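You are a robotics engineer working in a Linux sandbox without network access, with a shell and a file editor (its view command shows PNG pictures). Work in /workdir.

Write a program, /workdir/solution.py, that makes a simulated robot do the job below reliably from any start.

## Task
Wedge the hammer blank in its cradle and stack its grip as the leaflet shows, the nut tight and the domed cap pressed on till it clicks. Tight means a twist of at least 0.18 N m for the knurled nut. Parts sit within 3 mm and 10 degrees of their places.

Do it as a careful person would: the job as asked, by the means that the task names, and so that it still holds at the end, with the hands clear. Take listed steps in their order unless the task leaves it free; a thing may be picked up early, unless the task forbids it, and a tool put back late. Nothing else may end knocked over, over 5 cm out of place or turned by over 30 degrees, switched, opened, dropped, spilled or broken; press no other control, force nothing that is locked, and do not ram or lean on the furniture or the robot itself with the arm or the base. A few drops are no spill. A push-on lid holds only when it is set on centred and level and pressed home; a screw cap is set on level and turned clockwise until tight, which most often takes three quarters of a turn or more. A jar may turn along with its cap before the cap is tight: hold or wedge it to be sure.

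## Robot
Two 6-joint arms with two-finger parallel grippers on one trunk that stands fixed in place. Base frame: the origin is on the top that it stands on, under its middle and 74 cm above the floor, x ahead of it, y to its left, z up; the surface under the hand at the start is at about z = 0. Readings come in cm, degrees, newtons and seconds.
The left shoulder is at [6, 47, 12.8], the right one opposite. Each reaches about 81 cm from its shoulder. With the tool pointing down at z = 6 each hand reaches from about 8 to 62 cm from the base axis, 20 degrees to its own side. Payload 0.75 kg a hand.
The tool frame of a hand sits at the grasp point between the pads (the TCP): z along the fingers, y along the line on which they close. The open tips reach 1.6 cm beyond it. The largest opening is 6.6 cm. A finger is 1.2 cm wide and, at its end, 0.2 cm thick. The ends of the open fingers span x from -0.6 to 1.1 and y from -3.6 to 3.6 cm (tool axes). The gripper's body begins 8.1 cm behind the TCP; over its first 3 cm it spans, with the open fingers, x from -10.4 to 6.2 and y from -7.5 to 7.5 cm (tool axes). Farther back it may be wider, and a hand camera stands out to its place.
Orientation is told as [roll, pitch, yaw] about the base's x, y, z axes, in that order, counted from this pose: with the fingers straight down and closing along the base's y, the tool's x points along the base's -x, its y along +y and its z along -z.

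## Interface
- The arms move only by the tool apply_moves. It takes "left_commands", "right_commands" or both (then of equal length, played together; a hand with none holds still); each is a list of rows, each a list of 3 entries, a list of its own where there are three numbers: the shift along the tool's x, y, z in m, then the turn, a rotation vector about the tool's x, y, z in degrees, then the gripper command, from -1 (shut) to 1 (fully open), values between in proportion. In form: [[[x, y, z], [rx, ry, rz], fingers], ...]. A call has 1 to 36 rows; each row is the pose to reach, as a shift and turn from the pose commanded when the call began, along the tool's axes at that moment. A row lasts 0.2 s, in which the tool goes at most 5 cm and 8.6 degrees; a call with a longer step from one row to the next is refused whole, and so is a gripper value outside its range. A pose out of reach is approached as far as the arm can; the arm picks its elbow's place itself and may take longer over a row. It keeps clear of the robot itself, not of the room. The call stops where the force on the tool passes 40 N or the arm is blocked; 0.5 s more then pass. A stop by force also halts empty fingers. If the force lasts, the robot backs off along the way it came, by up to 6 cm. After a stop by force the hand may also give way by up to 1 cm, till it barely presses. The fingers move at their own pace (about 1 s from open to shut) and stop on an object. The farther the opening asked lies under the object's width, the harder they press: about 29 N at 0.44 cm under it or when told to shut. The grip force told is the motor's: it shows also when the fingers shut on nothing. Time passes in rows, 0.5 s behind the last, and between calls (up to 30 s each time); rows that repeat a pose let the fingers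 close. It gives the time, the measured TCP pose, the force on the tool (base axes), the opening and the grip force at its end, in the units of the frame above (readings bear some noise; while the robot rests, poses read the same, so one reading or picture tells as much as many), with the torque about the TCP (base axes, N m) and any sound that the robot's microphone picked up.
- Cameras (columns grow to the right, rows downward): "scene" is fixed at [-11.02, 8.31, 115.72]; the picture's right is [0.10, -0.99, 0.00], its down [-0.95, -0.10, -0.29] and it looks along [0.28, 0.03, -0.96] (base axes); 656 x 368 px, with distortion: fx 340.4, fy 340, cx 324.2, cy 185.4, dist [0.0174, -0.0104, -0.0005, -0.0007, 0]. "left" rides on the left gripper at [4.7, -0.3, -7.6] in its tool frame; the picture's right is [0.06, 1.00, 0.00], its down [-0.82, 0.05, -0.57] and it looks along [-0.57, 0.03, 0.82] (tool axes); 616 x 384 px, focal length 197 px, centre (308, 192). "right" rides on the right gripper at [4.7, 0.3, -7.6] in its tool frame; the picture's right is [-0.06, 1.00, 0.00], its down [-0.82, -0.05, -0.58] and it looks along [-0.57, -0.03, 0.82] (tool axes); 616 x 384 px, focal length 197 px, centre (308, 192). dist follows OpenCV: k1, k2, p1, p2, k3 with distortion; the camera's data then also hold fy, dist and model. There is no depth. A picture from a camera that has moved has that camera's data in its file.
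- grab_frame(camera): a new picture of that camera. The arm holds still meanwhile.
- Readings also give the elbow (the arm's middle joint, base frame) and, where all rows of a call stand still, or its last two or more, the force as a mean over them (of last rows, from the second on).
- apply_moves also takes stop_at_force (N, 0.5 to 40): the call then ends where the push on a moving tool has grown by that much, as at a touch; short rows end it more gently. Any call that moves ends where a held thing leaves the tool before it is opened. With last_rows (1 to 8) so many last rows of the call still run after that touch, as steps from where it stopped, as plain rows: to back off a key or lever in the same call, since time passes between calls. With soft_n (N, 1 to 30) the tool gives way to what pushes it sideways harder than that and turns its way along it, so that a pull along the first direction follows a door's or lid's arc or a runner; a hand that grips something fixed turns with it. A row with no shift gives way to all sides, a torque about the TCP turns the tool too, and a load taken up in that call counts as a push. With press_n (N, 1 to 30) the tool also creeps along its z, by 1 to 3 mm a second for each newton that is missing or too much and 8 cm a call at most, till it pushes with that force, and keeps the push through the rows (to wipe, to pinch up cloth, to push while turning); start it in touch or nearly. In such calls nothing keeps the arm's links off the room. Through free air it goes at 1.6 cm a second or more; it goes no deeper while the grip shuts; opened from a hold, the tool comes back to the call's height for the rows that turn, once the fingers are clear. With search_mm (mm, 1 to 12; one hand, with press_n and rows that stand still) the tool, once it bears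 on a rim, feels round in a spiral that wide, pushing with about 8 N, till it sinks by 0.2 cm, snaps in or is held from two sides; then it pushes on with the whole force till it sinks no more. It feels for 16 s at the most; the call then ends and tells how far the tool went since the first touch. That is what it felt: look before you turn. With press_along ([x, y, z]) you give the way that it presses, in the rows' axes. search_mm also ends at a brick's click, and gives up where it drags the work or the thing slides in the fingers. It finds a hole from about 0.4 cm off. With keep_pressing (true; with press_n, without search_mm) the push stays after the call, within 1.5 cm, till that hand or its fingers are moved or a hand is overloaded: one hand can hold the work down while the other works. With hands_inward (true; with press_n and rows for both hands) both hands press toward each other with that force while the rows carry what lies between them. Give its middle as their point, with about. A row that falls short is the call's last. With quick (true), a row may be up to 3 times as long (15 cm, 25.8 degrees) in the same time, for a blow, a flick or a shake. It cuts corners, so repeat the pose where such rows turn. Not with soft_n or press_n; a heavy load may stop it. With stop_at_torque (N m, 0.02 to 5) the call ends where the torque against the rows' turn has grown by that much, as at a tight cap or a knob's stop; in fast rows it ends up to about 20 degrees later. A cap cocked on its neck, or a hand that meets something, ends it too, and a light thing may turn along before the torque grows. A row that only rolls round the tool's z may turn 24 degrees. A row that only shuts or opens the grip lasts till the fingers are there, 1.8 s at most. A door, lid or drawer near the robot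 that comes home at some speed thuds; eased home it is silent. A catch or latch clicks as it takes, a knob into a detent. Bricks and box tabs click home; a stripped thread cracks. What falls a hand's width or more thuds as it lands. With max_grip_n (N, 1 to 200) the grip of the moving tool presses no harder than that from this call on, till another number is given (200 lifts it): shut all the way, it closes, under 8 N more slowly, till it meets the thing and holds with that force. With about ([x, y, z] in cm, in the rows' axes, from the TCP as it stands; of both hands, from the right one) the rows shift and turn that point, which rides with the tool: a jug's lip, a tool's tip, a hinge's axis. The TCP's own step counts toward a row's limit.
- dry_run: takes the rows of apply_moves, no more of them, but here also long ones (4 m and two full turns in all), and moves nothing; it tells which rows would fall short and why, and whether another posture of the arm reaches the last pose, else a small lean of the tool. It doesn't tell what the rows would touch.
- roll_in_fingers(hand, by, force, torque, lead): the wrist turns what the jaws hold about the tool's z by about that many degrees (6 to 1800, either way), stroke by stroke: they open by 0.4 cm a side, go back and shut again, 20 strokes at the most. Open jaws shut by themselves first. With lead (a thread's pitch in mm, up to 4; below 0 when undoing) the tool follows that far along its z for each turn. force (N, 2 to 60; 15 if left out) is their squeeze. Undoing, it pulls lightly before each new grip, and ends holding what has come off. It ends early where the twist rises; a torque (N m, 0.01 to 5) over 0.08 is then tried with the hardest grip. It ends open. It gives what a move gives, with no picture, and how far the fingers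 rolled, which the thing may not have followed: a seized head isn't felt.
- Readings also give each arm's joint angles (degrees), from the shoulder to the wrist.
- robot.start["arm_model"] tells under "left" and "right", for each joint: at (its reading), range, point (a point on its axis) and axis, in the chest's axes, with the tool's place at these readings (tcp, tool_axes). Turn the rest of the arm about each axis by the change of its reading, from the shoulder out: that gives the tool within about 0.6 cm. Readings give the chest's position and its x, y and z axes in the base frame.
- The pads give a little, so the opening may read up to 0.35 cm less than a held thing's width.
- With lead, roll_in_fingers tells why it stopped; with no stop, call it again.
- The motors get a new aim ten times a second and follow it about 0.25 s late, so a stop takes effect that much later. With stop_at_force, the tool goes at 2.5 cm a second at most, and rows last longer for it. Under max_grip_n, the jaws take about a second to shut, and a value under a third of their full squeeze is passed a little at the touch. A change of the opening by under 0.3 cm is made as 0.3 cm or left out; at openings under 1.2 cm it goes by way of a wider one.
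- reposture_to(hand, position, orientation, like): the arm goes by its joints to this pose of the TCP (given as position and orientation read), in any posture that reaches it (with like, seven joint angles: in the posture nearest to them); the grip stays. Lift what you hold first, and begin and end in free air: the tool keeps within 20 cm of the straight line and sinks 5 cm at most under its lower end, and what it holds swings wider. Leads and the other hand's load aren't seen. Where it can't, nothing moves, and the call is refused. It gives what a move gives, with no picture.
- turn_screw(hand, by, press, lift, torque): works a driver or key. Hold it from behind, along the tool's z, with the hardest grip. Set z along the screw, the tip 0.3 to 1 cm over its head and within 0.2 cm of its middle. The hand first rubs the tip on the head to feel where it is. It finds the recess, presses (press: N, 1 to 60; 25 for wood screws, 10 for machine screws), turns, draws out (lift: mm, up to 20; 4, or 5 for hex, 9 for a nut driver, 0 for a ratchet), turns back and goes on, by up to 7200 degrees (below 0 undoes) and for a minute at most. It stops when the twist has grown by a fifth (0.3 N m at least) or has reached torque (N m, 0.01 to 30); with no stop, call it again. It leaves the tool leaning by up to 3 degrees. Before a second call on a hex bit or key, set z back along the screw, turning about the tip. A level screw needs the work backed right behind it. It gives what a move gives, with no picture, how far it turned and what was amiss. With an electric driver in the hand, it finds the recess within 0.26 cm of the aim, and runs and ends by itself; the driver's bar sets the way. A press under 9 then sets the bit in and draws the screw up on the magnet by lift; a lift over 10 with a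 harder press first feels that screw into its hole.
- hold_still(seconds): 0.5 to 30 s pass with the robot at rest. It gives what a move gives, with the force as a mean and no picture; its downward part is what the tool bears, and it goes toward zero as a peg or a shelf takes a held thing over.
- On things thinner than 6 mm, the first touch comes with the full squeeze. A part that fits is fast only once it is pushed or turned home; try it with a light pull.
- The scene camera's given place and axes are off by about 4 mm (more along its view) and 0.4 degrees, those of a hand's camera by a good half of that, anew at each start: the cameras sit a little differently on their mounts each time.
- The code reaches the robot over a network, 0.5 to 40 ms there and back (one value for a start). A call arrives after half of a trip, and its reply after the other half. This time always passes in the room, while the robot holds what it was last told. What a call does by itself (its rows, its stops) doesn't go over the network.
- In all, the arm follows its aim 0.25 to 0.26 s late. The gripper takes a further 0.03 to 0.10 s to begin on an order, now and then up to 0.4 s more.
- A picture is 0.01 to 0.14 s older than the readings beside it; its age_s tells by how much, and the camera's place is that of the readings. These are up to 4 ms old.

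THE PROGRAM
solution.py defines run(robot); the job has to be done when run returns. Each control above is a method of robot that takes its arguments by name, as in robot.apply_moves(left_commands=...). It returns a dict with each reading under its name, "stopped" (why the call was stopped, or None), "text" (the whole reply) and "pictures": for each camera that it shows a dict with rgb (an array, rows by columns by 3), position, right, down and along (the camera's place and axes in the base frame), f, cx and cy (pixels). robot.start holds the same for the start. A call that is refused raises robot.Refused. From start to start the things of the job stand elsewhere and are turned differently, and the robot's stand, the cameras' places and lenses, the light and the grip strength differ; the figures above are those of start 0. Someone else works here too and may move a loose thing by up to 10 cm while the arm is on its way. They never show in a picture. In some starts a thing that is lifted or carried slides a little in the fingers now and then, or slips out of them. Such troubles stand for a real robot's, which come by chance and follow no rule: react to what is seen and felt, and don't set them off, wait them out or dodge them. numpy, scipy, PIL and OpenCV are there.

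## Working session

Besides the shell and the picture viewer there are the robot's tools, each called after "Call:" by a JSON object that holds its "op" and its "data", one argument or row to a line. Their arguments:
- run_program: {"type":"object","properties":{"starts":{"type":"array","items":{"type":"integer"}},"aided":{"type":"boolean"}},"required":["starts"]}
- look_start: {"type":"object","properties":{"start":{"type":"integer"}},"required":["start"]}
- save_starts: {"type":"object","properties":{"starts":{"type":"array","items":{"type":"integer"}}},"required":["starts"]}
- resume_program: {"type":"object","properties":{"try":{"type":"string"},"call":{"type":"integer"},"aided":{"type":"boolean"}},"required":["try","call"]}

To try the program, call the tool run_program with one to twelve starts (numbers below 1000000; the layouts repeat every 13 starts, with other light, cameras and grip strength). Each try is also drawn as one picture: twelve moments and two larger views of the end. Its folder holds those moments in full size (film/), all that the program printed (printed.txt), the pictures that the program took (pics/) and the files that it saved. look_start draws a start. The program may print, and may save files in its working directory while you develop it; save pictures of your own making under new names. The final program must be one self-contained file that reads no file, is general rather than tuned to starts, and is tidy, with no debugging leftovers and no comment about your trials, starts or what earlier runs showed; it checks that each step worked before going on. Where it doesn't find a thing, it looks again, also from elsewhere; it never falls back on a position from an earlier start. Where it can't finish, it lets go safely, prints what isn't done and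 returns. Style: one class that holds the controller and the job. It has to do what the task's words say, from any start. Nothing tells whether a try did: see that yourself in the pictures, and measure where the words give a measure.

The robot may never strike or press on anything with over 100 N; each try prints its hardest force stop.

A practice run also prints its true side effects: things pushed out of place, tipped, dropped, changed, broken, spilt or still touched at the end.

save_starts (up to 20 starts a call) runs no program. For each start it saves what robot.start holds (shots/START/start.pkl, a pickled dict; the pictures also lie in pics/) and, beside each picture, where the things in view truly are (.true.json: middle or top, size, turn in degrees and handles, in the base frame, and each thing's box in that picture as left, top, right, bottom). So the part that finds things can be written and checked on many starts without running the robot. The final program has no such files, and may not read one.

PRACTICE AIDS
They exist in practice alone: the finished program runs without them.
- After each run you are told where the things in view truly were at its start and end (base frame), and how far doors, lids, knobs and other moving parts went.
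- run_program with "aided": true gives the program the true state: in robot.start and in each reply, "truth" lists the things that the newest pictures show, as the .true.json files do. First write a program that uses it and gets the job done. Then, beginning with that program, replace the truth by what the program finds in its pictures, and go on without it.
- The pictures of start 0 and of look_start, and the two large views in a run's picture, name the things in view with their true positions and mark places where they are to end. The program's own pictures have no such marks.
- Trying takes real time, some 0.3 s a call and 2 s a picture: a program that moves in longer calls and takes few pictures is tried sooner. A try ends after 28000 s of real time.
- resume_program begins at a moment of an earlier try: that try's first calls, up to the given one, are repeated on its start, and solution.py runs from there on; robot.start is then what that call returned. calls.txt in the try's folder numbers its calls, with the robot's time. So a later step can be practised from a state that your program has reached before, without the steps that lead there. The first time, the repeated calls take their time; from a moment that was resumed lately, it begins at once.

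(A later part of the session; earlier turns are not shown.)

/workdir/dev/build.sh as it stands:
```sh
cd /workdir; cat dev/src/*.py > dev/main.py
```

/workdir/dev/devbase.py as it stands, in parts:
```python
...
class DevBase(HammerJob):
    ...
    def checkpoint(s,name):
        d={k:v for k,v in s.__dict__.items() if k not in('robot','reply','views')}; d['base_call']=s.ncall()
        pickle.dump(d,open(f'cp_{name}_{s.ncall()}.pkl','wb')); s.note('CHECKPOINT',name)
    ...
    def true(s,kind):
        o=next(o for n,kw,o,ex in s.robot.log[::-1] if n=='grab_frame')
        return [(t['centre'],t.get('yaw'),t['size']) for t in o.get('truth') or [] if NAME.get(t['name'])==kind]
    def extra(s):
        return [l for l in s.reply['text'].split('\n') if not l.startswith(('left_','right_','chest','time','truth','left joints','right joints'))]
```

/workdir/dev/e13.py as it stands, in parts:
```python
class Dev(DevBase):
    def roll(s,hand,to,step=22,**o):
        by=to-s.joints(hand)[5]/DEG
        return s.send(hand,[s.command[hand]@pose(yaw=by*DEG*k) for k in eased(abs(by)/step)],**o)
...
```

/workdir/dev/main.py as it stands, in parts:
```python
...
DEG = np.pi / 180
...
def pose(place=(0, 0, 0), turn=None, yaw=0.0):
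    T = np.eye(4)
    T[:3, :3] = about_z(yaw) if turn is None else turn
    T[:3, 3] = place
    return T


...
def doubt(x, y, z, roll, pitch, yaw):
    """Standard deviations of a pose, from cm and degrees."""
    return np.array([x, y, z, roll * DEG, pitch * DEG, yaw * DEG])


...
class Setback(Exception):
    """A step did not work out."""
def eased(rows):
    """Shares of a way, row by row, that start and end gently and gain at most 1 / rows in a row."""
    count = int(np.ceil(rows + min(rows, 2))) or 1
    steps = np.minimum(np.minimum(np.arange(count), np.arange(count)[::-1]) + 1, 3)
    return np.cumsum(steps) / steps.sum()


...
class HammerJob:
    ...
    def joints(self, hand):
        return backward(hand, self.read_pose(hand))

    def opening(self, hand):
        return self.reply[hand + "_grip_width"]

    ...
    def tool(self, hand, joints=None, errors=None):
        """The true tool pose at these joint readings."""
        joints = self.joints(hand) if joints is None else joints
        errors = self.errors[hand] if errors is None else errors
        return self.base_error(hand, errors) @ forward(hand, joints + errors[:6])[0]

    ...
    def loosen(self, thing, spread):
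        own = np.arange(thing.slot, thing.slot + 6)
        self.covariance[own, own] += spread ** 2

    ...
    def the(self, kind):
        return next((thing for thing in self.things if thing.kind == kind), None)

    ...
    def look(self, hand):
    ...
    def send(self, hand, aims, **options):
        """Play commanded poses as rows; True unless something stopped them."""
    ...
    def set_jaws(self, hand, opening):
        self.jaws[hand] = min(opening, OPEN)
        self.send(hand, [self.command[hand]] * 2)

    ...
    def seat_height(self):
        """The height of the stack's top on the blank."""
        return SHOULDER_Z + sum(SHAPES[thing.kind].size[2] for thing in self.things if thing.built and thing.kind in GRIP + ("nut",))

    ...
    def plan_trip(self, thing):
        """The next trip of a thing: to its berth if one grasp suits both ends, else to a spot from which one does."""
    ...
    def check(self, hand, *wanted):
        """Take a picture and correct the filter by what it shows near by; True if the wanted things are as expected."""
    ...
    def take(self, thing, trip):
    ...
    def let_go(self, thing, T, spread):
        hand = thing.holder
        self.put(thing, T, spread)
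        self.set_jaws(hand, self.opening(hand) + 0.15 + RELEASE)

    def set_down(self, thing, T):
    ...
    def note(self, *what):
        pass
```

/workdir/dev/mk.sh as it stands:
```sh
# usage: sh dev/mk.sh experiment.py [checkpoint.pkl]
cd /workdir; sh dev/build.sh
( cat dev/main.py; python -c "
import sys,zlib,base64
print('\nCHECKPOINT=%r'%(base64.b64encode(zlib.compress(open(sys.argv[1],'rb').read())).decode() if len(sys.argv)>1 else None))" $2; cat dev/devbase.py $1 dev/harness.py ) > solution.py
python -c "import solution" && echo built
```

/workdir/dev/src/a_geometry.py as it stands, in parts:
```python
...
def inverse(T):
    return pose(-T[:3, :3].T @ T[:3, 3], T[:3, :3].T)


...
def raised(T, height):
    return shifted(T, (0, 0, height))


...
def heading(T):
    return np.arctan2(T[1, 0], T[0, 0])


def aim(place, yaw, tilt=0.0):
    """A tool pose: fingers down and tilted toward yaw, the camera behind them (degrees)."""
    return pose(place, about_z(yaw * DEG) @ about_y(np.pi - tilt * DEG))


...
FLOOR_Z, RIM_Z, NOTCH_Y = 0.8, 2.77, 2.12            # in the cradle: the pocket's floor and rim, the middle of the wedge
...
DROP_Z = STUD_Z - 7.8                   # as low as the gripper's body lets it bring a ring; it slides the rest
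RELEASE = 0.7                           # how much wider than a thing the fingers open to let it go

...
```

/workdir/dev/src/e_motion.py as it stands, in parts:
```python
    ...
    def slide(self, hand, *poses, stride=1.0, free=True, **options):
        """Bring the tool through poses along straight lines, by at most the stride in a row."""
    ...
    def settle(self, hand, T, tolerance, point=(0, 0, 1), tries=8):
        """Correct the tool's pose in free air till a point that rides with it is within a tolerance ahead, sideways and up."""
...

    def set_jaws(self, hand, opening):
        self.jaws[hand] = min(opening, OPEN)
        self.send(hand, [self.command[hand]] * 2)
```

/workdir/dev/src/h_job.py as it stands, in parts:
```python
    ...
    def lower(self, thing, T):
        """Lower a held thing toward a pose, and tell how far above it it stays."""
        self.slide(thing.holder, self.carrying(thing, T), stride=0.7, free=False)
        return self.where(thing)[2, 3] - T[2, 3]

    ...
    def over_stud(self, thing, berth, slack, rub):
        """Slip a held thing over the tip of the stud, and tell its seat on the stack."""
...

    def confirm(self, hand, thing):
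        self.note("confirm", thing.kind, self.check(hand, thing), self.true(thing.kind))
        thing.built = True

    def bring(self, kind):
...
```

```bash
cd /workdir && grep -v "  fit [^n]\|settle" runs/019_start0/notes.txt | sed 's/, \[[0-9., ]*\])/)/g' | cut -c1-330
```

```text
454 750s first [17.89  7.77 19.31] 154.77 [-0.7, 0.8, 2.9] [-0.08, -0.09, 0.13] 2.61 [([18.1, 7.9, 18.4], 165.0)] ([18.1, 7.9, 10.2], -90.0) []
457 755s   fit nut 0.65 109 3 [-0.03  0.06 -0.21] [-0.11  0.27  0.01]
461 759s grip True 0.42 [17.86  7.84 19.38] -153.65 [2.0, -5.9, 0.7] [0.08, 0.13, 0.02] 2.57 [([18.0, 8.0, 18.4], 165.0)] ([18.0, 8.0, 10.2], -90.0) []
463 764s turned [17.86  7.93 19.32] 154.82 [0.0, -1.1, -0.8] [-0.12, -0.09, 0.12] 2.57 [([18.0, 8.0, 18.4], -143.0)] ([18.0, 8.0, 10.2], -91.0) []
466 769s   fit nut 0.75 109 1 [-0.04 -0.04 -0.14] [-0.13  0.04 -0.02]
469 771s grip True 0.33 [17.92  7.91 19.28] -154.04 [1.3, -7.9, 3.6] [0.11, 0.06, 0.04] 2.54 [([18.0, 8.0, 18.3], -144.0)] ([18.0, 8.0, 10.2], -91.0) []
471 775s turned [17.86  8.02 19.21] 154.46 [-1.3, -2.1, -0.1] [-0.09, 0.07, 0.13] 2.54 [([18.1, 8.1, 18.3], -92.0)] ([18.0, 8.1, 10.2], -91.0) []
474 780s   fit nut 0.67 108 1 [ 0.02 -0.02  0.06] [0.19 0.08 0.02]
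479 785s grip True 0.34 [17.9   7.95 19.27] -154.46 [-1.4, 2.4, 0.4] [-0.15, 0.07, 0.02] 2.57 [([18.0, 8.0, 18.3], -92.0)] ([18.0, 8.0, 10.2], -91.0) []
481 789s turned [17.94  7.93 19.2 ] 154.34 [-0.2, -1.0, 0.0] [-0.1, 0.07, 0.09] 2.57 [([18.1, 8.0, 18.2], -40.0)] ([18.0, 8.0, 10.2], -91.0) []
484 794s   fit nut 0.61 109 1 [-0.06  0.   -0.15] [-0.06  0.02 -0.08]
486 796s grip True 0.27 [17.91  7.94 19.26] -154.64 [-0.5, 2.8, -0.8] [-0.16, 0.01, -0.08] 2.57 [([18.0, 8.0, 18.2], -40.0)] ([18.0, 8.0, 10.2], -91.0) []
488 800s turned [17.94  7.91 19.2 ] 154.38 [-0.2, -1.9, -0.7] [-0.08, 0.03, 0.12] 2.57 [([18.1, 8.0, 18.1], 11.0)] ([18.1, 8.0, 10.2], -91.0) []
491 806s   fit nut 0.71 106 3 [-0.1  -0.   -0.29] [-0.03  0.04 -0.18]
494 808s grip True 0.14 [17.91  7.98 19.16] -154.54 [-1.1, 2.8, 0.5] [-0.13, 0.06, 0.04] 2.54 [([18.0, 8.0, 18.1], 11.0)] ([18.0, 8.0, 10.2], -91.0) []
496 814s turned [17.86  7.93 19.09] 154.66 [1.5, -3.4, 0.2] [-0.07, 0.15, 0.13] 2.54 [([18.1, 8.0, 18.0], 61.0)] ([18.0, 8.0, 10.2], -91.0) []
499 819s   fit nut 0.67 107 2 [-0.03 -0.03 -0.2 ] [ 0.04  0.07 -0.14]
501 820s grip True 0.02 [17.88  7.98 19.15] -154.40 [-1.3, 3.4, 0.4] [-0.14, 0.1, -0.09] 2.57 [([18.0, 8.0, 18.0], 61.0)] ([18.0, 8.0, 10.2], -91.0) []
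503 826s turned [17.91  7.95 19.1 ] 154.04 [0.5, -2.7, 0.2] [-0.08, 0.04, 0.1] 2.54 [([18.1, 8.0, 17.9], 114.0)] ([18.0, 8.0, 10.2], -91.0) []
506 831s   fit nut 0.64 108 2 [ 0.04  0.01 -0.08] [ 0.16  0.15 -0.1 ]
511 836s grip True -0.08 [17.89  7.86 18.9 ] -154.59 [0.6, -2.2, 0.2] [0.08, 0.11, 0.01] 2.57 [([18.0, 8.0, 17.9], 114.0)] ([18.0, 8.0, 10.2], -91.0) []
513 843s turned [17.97  7.91 18.85] 87.25 [0.0, -0.2, 0.4] [-0.12, 0.0, -0.33] 2.54 [([18.0, 8.0, 17.9], -115.0)] ([18.0, 8.0, 10.2], -89.0) ['stopped in row 14 (left hand): the torque grew by the amount asked; the commanded pose is now the measured one']
513 843s CHECKPOINT nutsnug
515 844s more [17.99  7.9  18.85] 87.52 [1.9, -4.5, 4.7] [0.22, 0.15, 0.19] 2.54 [([18.0, 8.0, 17.9], -115.0)] ([18.0, 8.0, 10.2], -89.0) []
517 845s more [17.98  7.9  18.85] 89.43 [0.7, -3.7, 3.8] [0.15, 0.09, 0.21] 2.54 [([18.0, 8.0, 17.9], -116.0)] ([18.0, 8.0, 10.2], -91.0) []
519 846s more [18.    7.9  18.85] 91.54 [0.9, -4.3, 3.3] [0.27, 0.07, 0.27] 2.54 [([18.0, 8.0, 17.9], -117.0)] ([18.0, 8.0, 10.2], -91.0) []
521 848s more [18.    7.91 18.85] 93.31 [0.1, 0.9, -0.4] [-0.22, 0.07, 0.3] 2.54 [([18.0, 8.0, 17.9], -118.0)] ([18.0, 8.0, 10.2], -91.0) []
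523 849s more [18.01  7.9  18.85] 95.56 [1.0, -3.6, 2.9] [0.15, 0.1, 0.28] 2.54 [([18.0, 8.0, 17.9], -120.0)] ([18.0, 8.0, 10.2], -91.0) []
525 850s more [18.02  7.91 18.85] 97.31 [-1.4, 1.3, 0.2] [-0.18, 0.05, 0.31] 2.54 [([18.0, 8.0, 17.9], -122.0)] ([18.0, 8.0, 10.2], -91.0) []
527 851s more [18.02  7.91 18.85] 99.60 [-1.1, 1.1, 0.0] [-0.26, 0.05, 0.31] 2.54 [([18.0, 8.0, 17.9], -124.0)] ([18.0, 8.0, 10.2], -91.0) []
529 852s more [18.02  7.9  18.85] 101.27 [-1.0, 0.6, 0.7] [-0.23, 0.08, 0.3] 2.54 [([18.0, 8.0, 17.9], -125.0)] ([18.0, 8.0, 10.2], -91.0) []
531 854s more [18.03  7.9  18.84] 103.58 [-0.5, -3.3, 0.4] [0.14, 0.12, 0.3] 2.54 [([18.0, 8.0, 17.9], -127.0)] ([18.0, 8.0, 10.2], -91.0) []
533 855s more [18.03  7.91 18.85] 105.20 [-1.4, 2.4, -0.7] [-0.31, 0.06, 0.3] 2.54 [([18.0, 8.0, 17.9], -128.0)] ([18.0, 8.0, 10.2], -91.0) []
535 856s more [18.04  7.9  18.85] 107.46 [0.1, -3.4, 1.2] [0.2, 0.05, 0.28] 2.54 [([18.0, 8.0, 17.9], -131.0)] ([18.0, 8.0, 10.2], -91.0) []
537 857s more [18.03  7.91 18.85] 109.44 [-0.8, 0.1, -0.6] [-0.15, 0.09, 0.32] 2.54 [([18.0, 8.0, 17.9], -132.0)] ([18.0, 8.0, 10.2], -91.0) []
```

```bash
cd /workdir && cat > dev/e14.py <<'E'
class Dev(DevBase):
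    def main(s):
        hand='left'
        def rep(tag):
            s.look(hand); s.note(tag,'%.1f'%(s.joints(hand)[5]/DEG),s.reply[hand+'_moment'][2],s.reply[hand+'_grip_width'],s.reply[hand+'_grip_force'],s.true('nut')[0][:2],s.true('blank')[0][1],s.extra())
        def turn(by,step=4):
            s.send(hand,[s.command[hand]@pose(yaw=by*DEG*k) for k in list(eased(abs(by)/step))+[1]*2]); rep('turn %d'%by)
        turn(100,20)
        for k in range(10): turn(20,8)
        s.set_jaws(hand,3.5); turn(-150,22); turn(20,8); turn(-20,8); s.set_jaws(hand,0)
        for k in range(6): turn(20,4)
E
sh dev/mk.sh dev/e14.py runs/019_start0/cp_nutsnug_513.pkl
```

```text
built
```

Call:
{"op": "resume_program", "data": {
  "try": "019_start0",
  "call": 511,
  "aided": true
}}

```text
start 0: the program ran to its end; ended at 879 s after 40 calls; force stops 0; side effects: pommel nut is still touched; picture: runs/020_start0/film.png
truly, at the start (base frame, cm): forged hammer blank middle [32.8, 23.6, 9.4], turned -85.0 degrees; oak wedge middle [27.5, 0.5, 2.3], turned -88.0 degrees; brass guard middle [1.3, -15.9, 0.4], turned -136.0 degrees; horn spacer middle [1.9, 18.5, 0.5], turned -65.0 degrees; fiber spacer middle [21.9, -11.4, 0.4], turned -127.0 degrees; leather washer middle [22.6, 41.6, 0.6], turned -90.0 degrees; leather washer middle [10.6, -0.8, 0.6], turned -78.0 degrees; bone ring middle [-0.7, 26.7, 0.6], turned -66.0 degrees; leather washer middle [16.4, -25.2, 0.6], turned -62.0 degrees; leather washer middle [11.1, 22.4, 0.6], turned -142.0 degrees; fiber spacer middle [19.0, 36.3, 0.4], turned -75.0 degrees; horn spacer middle [0.9, -10.0, 0.5], turned -97.0 degrees; steel pommel middle [25.0, 26.4, 0.5], turned -134.0 degrees; knurled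 nut middle [22.7, -2.9, 0.6], turned -61.0 degrees; domed cap middle [22.6, -20.9, 0.8], turned -70.0 degrees; mug middle [49.0, -39.5, 4.8], turned -99.0 degrees
truly, at the end (base frame, cm): forged hammer blank middle [17.4, 7.9, 10.3], turned -90.0 degrees; oak wedge middle [20.1, 7.9, 3.1], turned -90.0 degrees; brass guard middle [17.7, 7.9, 6.8], turned -91.0 degrees; horn spacer middle [17.6, 8.0, 7.6], turned -91.0 degrees; fiber spacer middle [17.5, 8.0, 8.5], turned -91.0 degrees; leather washer middle [17.4, 7.9, 9.5], turned 91.0 degrees; leather washer middle [17.3, 7.9, 10.6], turned 91.0 degrees; bone ring middle [17.2, 7.9, 11.7], turned 90.0 degrees; leather washer middle [17.1, 7.9, 12.9], turned 86.0 degrees; leather washer middle [17.1, 7.9, 14.0], turned 89.0 degrees; fiber spacer middle [17.0, 7.9, 14.9], turned 90.0 degrees; knurled nut middle [16.7, 7.9, 17.9], turned -160.0 degrees; domed cap middle [22.6, -20.9, 0.8], turned -70.0 degrees; grip chart middle [40.1, -17.6, 13.3], turned -105.0 degrees; leaflet middle [47.3, 19.3, 13.3], turned -92.0 degrees; mug middle [49.0, -39.5, 4.8], turned -99.0 degrees
Traceback (most recent call last):
  File "solution.py", line 1248, in run
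    rec.job = Dev(rec); rec.job.main()
                        ~~~~~~~~~~~~^^
  File "solution.py", line 1223, in main
    for k in range(6): turn(20,4)
                       ~~~~^^^^^^
  File "solution.py", line 1219, in turn
    s.send(hand,[s.command[hand]@pose(yaw=by*DEG*k) for k in list(eased(abs(by)/step))+[1]*2]); rep('turn %d'%by)
                                                                                                ~~~^^^^^^^^^^^^^^
  File "solution.py", line 1217, in rep
    s.look(hand); s.note(tag,'%.1f'%(s.joints(hand)[5]/DEG),s.reply[hand+'_moment'][2],s.reply[hand+'_grip_width'],s.reply[hand+'_grip_force'],s.true('nut')[0][:2],s.true('blank')[0][1],s.extra())
                                                                                                                                               ~~~~~~~~~~~~~^^^
IndexError: list index out of range

calls 40 real 118 cpu 1
```

```bash
cd /workdir && cat runs/020_start0/notes.txt | cut -c1-230
```

```text
515 839s turn 100 -54.7 0.13 2.57 29.10 ([18.0, 8.0, 17.9], 14.0) -91.00 []
517 841s turn 20 -34.8 0.13 2.57 28.60 ([18.0, 8.0, 17.9], -6.0) -91.00 []
519 843s turn 20 -14.9 0.14 2.57 29.10 ([18.0, 8.0, 17.9], -26.0) -91.00 []
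521 845s turn 20 4.7 0.15 2.57 29.10 ([18.0, 8.0, 17.9], -45.0) -91.00 []
523 847s turn 20 24.9 0.15 2.57 29.20 ([18.0, 8.0, 17.9], -65.0) -91.00 []
525 849s turn 20 45.0 0.20 2.57 29.30 ([18.0, 8.0, 17.9], -85.0) -91.00 []
527 851s turn 20 64.6 0.21 2.54 28.60 ([18.0, 8.0, 17.9], -92.0) -91.00 []
529 853s turn 20 84.7 0.23 2.54 29.10 ([18.0, 8.0, 17.9], -111.0) -91.00 []
531 855s turn 20 104.6 0.32 2.54 28.90 ([18.0, 8.0, 17.9], -129.0) -91.00 []
533 857s turn 20 124.7 0.38 2.54 28.70 ([18.0, 8.0, 17.8], -147.0) -91.00 []
535 859s turn 20 144.9 0.13 2.54 29.10 ([17.9, 8.1, 17.9], -154.0) -91.00 []
538 862s turn -150 -4.2 -0.06 3.51 0.10 ([18.0, 8.0, 17.8], -154.0) -91.00 []
540 864s turn 20 14.9 0.12 3.51 0.00 ([18.0, 8.0, 17.8], -154.0) -91.00 []
542 866s turn -20 -4.1 -0.08 3.51 0.10 ([18.0, 8.0, 17.8], -154.0) -91.00 []
545 870s turn 20 14.3 0.31 2.54 28.90 ([18.0, 8.0, 17.8], -156.0) -91.00 []
547 872s turn 20 34.5 0.27 2.50 29.80 ([18.0, 7.7, 17.9], -157.0) -91.00 []
549 875s turn 20 54.8 0.16 2.15 28.80 ([17.8, 7.5, 18.0], -156.0) -90.00 []
551 877s turn 20 74.8 0.27 1.72 29.60 ([17.4, 7.5, 18.0], -161.0) -90.00 []
```

```bash
cd /workdir && python - <<'E'
p='/workdir/dev/src/e_motion.py'; s=open(p).read()
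s=s.replace('''    def set_jaws(''','''    def roll(self, hand, angle, stride=22, **options):
        """Turn the wrist's last joint to an angle, by at most the stride in a row (degrees)."""
        turn = angle - self.joints(hand)[5] / DEG
        shares = [*eased(abs(turn) / stride), 1, 1]
        return self.send(hand, [self.command[hand] @ pose(yaw=turn * DEG * share) for share in shares], **options)

    def set_jaws(''')
open(p,'w').write(s)
p='/workdir/dev/src/h_job.py'; s=open(p).read()
s=s.replace('''    def confirm(''','''    def fit_nut(self, nut, berth):
        hand = nut.holder
        seat = self.over_stud(nut, berth, (0.08, 0.08), (0.28, 0.38))
        if self.lower(nut, raised(seat, THREAD - 0.35)) > 0.9:
            raise Setback("the nut sticks on the stud")
        self.roll(hand, min(self.joints(hand)[5] / DEG + 120, STROKE), stop_at_torque=0.12)
        self.let_go(nut, raised(seat, THREAD), doubt(0.04, 0.04, 0.1, 0.5, 0.5, 1))
        self.tighten(hand, nut)
        self.slide(hand, raised(self.tool(hand), 3.5))
        self.confirm(hand, nut)

    def grip_nut(self, hand, nut, angle):
        """Turn the open hand back to an angle and take the nut about its axis."""
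        blank = self.the("blank")
        self.roll(hand, angle)
        self.loosen(blank, doubt(0.04, 0.04, 0.02, 0.1, 0.1, 0.3))
        self.loosen(nut, doubt(0.04, 0.04, 0.1, 0.1, 0.1, 1))
        if not self.check(hand, nut):
            raise Setback("the nut is not on the stud")
        height = max((inverse(blank.pose) @ nut.pose)[2, 3] - self.seat_height(), 0)
        self.settle(hand, aim((*nut.pose[:2, 3], FLOOR_Z + self.seat_height() + height + 1.72), heading(self.tool(hand)) / DEG + 180),
                    (0.1, 0.12, 0.12), tries=3)
        self.set_jaws(hand, 0)
        if abs(self.opening(hand) - 2.55) > 0.25:
            raise Setback("the fingers did not close on the nut")
        return height

    def tighten(self, hand, nut):
        """Run the nut down in long strokes; then tighten it in short ones, so that it cannot roll out of the pads."""
        friction = []
        for _ in range(14):
            height = self.grip_nut(hand, nut, -STROKE)
            free = self.roll(hand, STROKE, stop_at_torque=0.1)
            self.note("stroke", height, free, self.reply[hand + "_moment"][2], self.joints(hand)[5] / DEG, self.true("nut"))
            if free:
                friction.append(self.reply[hand + "_moment"][2])
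                nut.pose = raised(nut.pose, -PITCH * STROKE / 180)
            self.set_jaws(hand, 3.5)
            if not free and height < 0.3:
                break
        else:
            raise Setback("the nut does not run down")
        twists = []
        for _ in range(8):
            self.grip_nut(hand, nut, 0)
            self.roll(hand, 20, 5)
            twists.append(self.reply[hand + "_moment"][2] - np.median(friction))
            self.set_jaws(hand, 3.5)
            self.look(hand)
            self.note("twist", twists[-1], self.true("nut"), self.extra())
            if twists[-1] > 0.3:
                break

    def confirm(''')
open(p,'w').write(s)
p='/workdir/dev/src/a_geometry.py'; s=open(p).read()
s=s.replace("RELEASE = 0.7 ","THREAD, PITCH = 0.6, 0.1                # how far the nut runs on its thread, and how far in a turn\nSTROKE = 155                            # how far the wrist rolls to either side, in degrees\nRELEASE = 0.7 ")
open(p,'w').write(s)
E
cat > dev/e15.py <<'E'
class Dev(DevBase):
    def main(s):
        blank,cap=s.the('blank'),s.the('cap')
        if not s.the('nut').built: s.bring('nut'); s.checkpoint('cap')
        while True:
            trip=s.plan_trip(cap); s.note('trip',trip.hand,trip.last,trip.strain); s.take(cap,trip)
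            if trip.last: break
            s.set_down(cap,trip.end)
        hand=trip.hand; s.checkpoint('capheld')
        s.note('in hand',cap.pose[:3,3])
        def rep(tag):
            e=s.extra(); k=[k for k in s.reply if not k.startswith(('left','right'))]; s.look(hand); s.note(tag,s.tool(hand)[:3,3],s.reply[hand+'_wrist_force'],s.reply[hand+'_grip_width'],s.true('cap'),s.true('blank')[0][:2],e,k)
        seat=s.over_stud(cap,trip.end,(.07,.07),(.28,.38)); s.checkpoint('capon')
        rep('on')
        for h in (.3,0,-.4,-.8,-1.2,-1.6,-2):
            left=s.lower(cap,raised(seat,h)); rep('lower %.1f left %.2f'%(h,left))
            if 'click' in s.reply['text']: break
E
sh dev/mk.sh dev/e15.py runs/017_start0/cp_nut_424.pkl
```

```text
built
```

Call:
{"op": "resume_program", "data": {
  "try": "017_start0",
  "call": 424,
  "aided": true
}}

```text
start 0: the program ran to its end; ended at 1002 s after 166 calls; force stops 0; side effects: hammer blank is still touched; tang cap is still touched; picture: runs/021_start0/film.png
truly, at the start (base frame, cm): forged hammer blank middle [32.8, 23.6, 9.4], turned -85.0 degrees; oak wedge middle [27.5, 0.5, 2.3], turned -88.0 degrees; brass guard middle [1.3, -15.9, 0.4], turned -136.0 degrees; horn spacer middle [1.9, 18.5, 0.5], turned -65.0 degrees; fiber spacer middle [21.9, -11.4, 0.4], turned -127.0 degrees; leather washer middle [22.6, 41.6, 0.6], turned -90.0 degrees; leather washer middle [10.6, -0.8, 0.6], turned -78.0 degrees; bone ring middle [-0.7, 26.7, 0.6], turned -66.0 degrees; leather washer middle [16.4, -25.2, 0.6], turned -62.0 degrees; leather washer middle [11.1, 22.4, 0.6], turned -142.0 degrees; fiber spacer middle [19.0, 36.3, 0.4], turned -75.0 degrees; horn spacer middle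 [0.9, -10.0, 0.5], turned -97.0 degrees; steel pommel middle [25.0, 26.4, 0.5], turned -134.0 degrees; knurled nut middle [22.7, -2.9, 0.6], turned -61.0 degrees; domed cap middle [22.6, -20.9, 0.8], turned -70.0 degrees; mug middle [49.0, -39.5, 4.8], turned -99.0 degrees
truly, at the end (base frame, cm): forged hammer blank middle [18.1, 8.7, 10.5], turned -90.0 degrees; oak wedge middle [20.1, 7.9, 3.1], turned -90.0 degrees; brass guard middle [18.1, 8.4, 7.0], turned -91.0 degrees; horn spacer middle [18.1, 8.5, 7.9], turned -91.0 degrees; fiber spacer middle [18.1, 8.6, 8.8], turned -91.0 degrees; leather washer middle [18.1, 8.6, 9.7], turned 91.0 degrees; leather washer middle [18.1, 8.7, 10.8], turned 91.0 degrees; bone ring middle [18.1, 8.8, 12.0], turned 91.0 degrees; leather washer middle [18.1, 8.9, 13.1], turned 86.0 degrees; leather washer middle [18.0, 9.0, 14.2], turned 90.0 degrees; fiber spacer middle [18.0, 9.1, 15.1], turned 91.0 degrees; horn spacer middle [18.0, 9.1, 16.0], turned -89.0 degrees; steel pommel middle [18.0, 9.2, 17.0], turned -91.0 degrees; knurled nut middle [18.1, 9.3, 18.1], turned 46.0 degrees; domed cap middle [17.7, 8.4, 19.6], turned 61.0 degrees; leaflet middle [47.3, 19.3, 13.3], turned -92.0 degrees
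calls 166 real 515 cpu 19
```

```bash
cd /workdir && grep -v "  fit [^c]\|fit cr\|fit ch\|settle" runs/021_start0/notes.txt | sed 's/, \[[0-9., ]*\])/)/g' | cut -c1-300; BASE=424 python dev/zoom.py 021_start0 cap:0.5:2.5 6 300 540-700
```

```text
424 713s trip nut left True 0.47
440 737s ready [-0.03  0.    0.36]
441 739s down [-0.02  0.05 -0.31]
451 762s stroke 0.41 True 0.13 154.67 [([18.0, 8.0, 18.5], 173.0)]
457 776s stroke 0.41 True 0.14 154.65 [([18.0, 8.0, 18.4], -133.0)]
463 793s stroke 0.31 True 0.12 154.63 [([18.0, 8.0, 18.3], -83.0)]
469 806s stroke 0.20 True 0.12 154.93 [([18.0, 8.0, 18.2], -32.0)]
476 823s stroke 0.08 True 0.18 154.79 [([18.0, 8.0, 18.1], 20.0)]
481 837s stroke 0 True 0.09 154.29 [([18.0, 8.0, 18.1], 70.0)]
486 850s stroke 0 True 0.08 154.35 [([18.0, 8.0, 18.0], 120.0)]
491 860s stroke 0 False -0.22 -61.37 [([18.0, 8.0, 17.9], 175.0)]
498 868s twist 0.12 [([18.0, 8.0, 17.9], 73.0)] []
504 874s twist 0.10 [([18.0, 8.0, 17.9], 54.0)] []
510 880s twist 0.14 [([18.0, 8.0, 17.9], 47.0)] []
516 886s twist 0.13 [([18.0, 8.0, 17.9], 46.0)] []
522 892s twist 0.16 [([18.0, 8.0, 17.9], 46.0)] []
528 898s twist 0.14 [([18.0, 8.0, 17.9], 45.0)] []
534 904s twist 0.16 [([18.0, 8.0, 17.9], 45.0)] []
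540 910s twist 0.14 [([18.0, 8.0, 17.9], 44.0)] []
542 912s confirm nut True [([18.0, 8.0, 17.9], 44.0)]
542 912s CHECKPOINT cap
542 912s trip right False 1.64
546 934s   fit cap 0.97 32 1 [-0.2   0.03 -0.03] [ 0.   -0.04 -0.86]
548 936s   fit cap 0.96 36 1 [-0.01 -0.03  0.04] [ 0.02 -0.05  1.06]
552 942s   fit cap 0.86 32 1 [-0.06 -0.03  0.17] [-0.2  -2.63  0.3 ]
555 951s   fit cap 0.53 32 2 [-0.14  0.02  0.28] [0.23 0.05 0.97]
559 958s trip right True 0.79
561 970s   fit cap 0.80 38 1 [-0.07 -0.12 -0.07] [-0.04 -0.02 -1.75]
563 972s   fit cap 0.81 45 1 [ 0.08  0.01 -0.09] [-0.03 -0.02 -1.32]
567 977s   fit cap 0.93 36 1 [ 0.01 -0.03 -0.01] [ 0.02 -3.12 -0.02]
567 977s CHECKPOINT capheld
567 977s in hand [ 0.27 -0.04  1.9 ]
569 981s   fit cap 0.88 37 0 [-0.05 -0.    0.07] [-0.04 -0.92 -0.21]
571 983s   fit cap 0.87 37 1 [-0.11  0.01  0.14] [ 0.14 -0.88 -0.22]
574 987s ready [-0.03 -0.05  0.43]
575 989s down [ 0.16  0.05 -0.45]
575 989s CHECKPOINT capon
576 989s on [17.91  8.07 21.15] [2.6, 9.1, 3.3] 1.48 [([17.9, 8.4, 20.0], 59.0)] ([18.3, 8.9, 10.7], -90.0) [] ['stopped', 'text', 'time', 'chest position', 'chest axes', 'truth', 'pictures']
578 990s lower 0.3 left 0.17 [18.04  8.08 20.92] [1.0, 2.6, 1.3] 1.48 [([18.0, 8.4, 19.8], 59.0)] ([18.3, 8.9, 10.6], -90.0) [] ['stopped', 'text', 'time', 'chest position', 'chest axes', 'truth', 'pictures']
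580 992s lower 0.0 left 0.45 [18.03  8.08 20.9 ] [-0.9, -0.8, 0.3] 1.48 [([18.0, 8.4, 19.8], 59.0)] ([18.3, 8.9, 10.6], -90.0) [] ['stopped', 'text', 'time', 'chest position', 'chest axes', 'truth', 'pictures']
582 993s lower -0.4 left 0.83 [17.99  8.03 20.88] [-2.9, -8.8, -0.1] 1.48 [([17.9, 8.4, 19.8], 59.0)] ([18.2, 8.8, 10.6], -90.0) [] ['stopped', 'text', 'time', 'chest position', 'chest axes', 'truth', 'pictures']
584 995s lower -0.8 left 1.09 [17.94  7.99 20.74] [-0.8, -5.4, 2.2] 1.48 [([17.9, 8.4, 19.7], 60.0)] ([18.2, 8.7, 10.5], -90.0) [] ['stopped', 'text', 'time', 'chest position', 'chest axes', 'truth', 'pictures']
586 997s lower -1.2 left 1.43 [17.88  8.04 20.67] [1.3, 3.8, 10.4] 1.48 [([17.8, 8.4, 19.6], 60.0)] ([18.1, 8.7, 10.5], -90.0) [] ['stopped', 'text', 'time', 'chest position', 'chest axes', 'truth', 'pictures']
588 999s lower -1.6 left 1.81 [17.85  8.02 20.66] [-1.6, -4.2, 7.3] 1.48 [([17.8, 8.4, 19.6], 60.0)] ([18.1, 8.7, 10.5], -90.0) [] ['stopped', 'text', 'time', 'chest position', 'chest axes', 'truth', 'pictures']
590 1002s lower -2.0 left 2.20 [17.79  8.04 20.64] [-3.1, -12.2, 7.6] 1.48 [([17.8, 8.4, 19.6], 61.0)] ([18.1, 8.7, 10.5], -90.0) [] ['stopped', 'text', 'time', 'chest position', 'chest axes', 'truth', 'pictures']
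```

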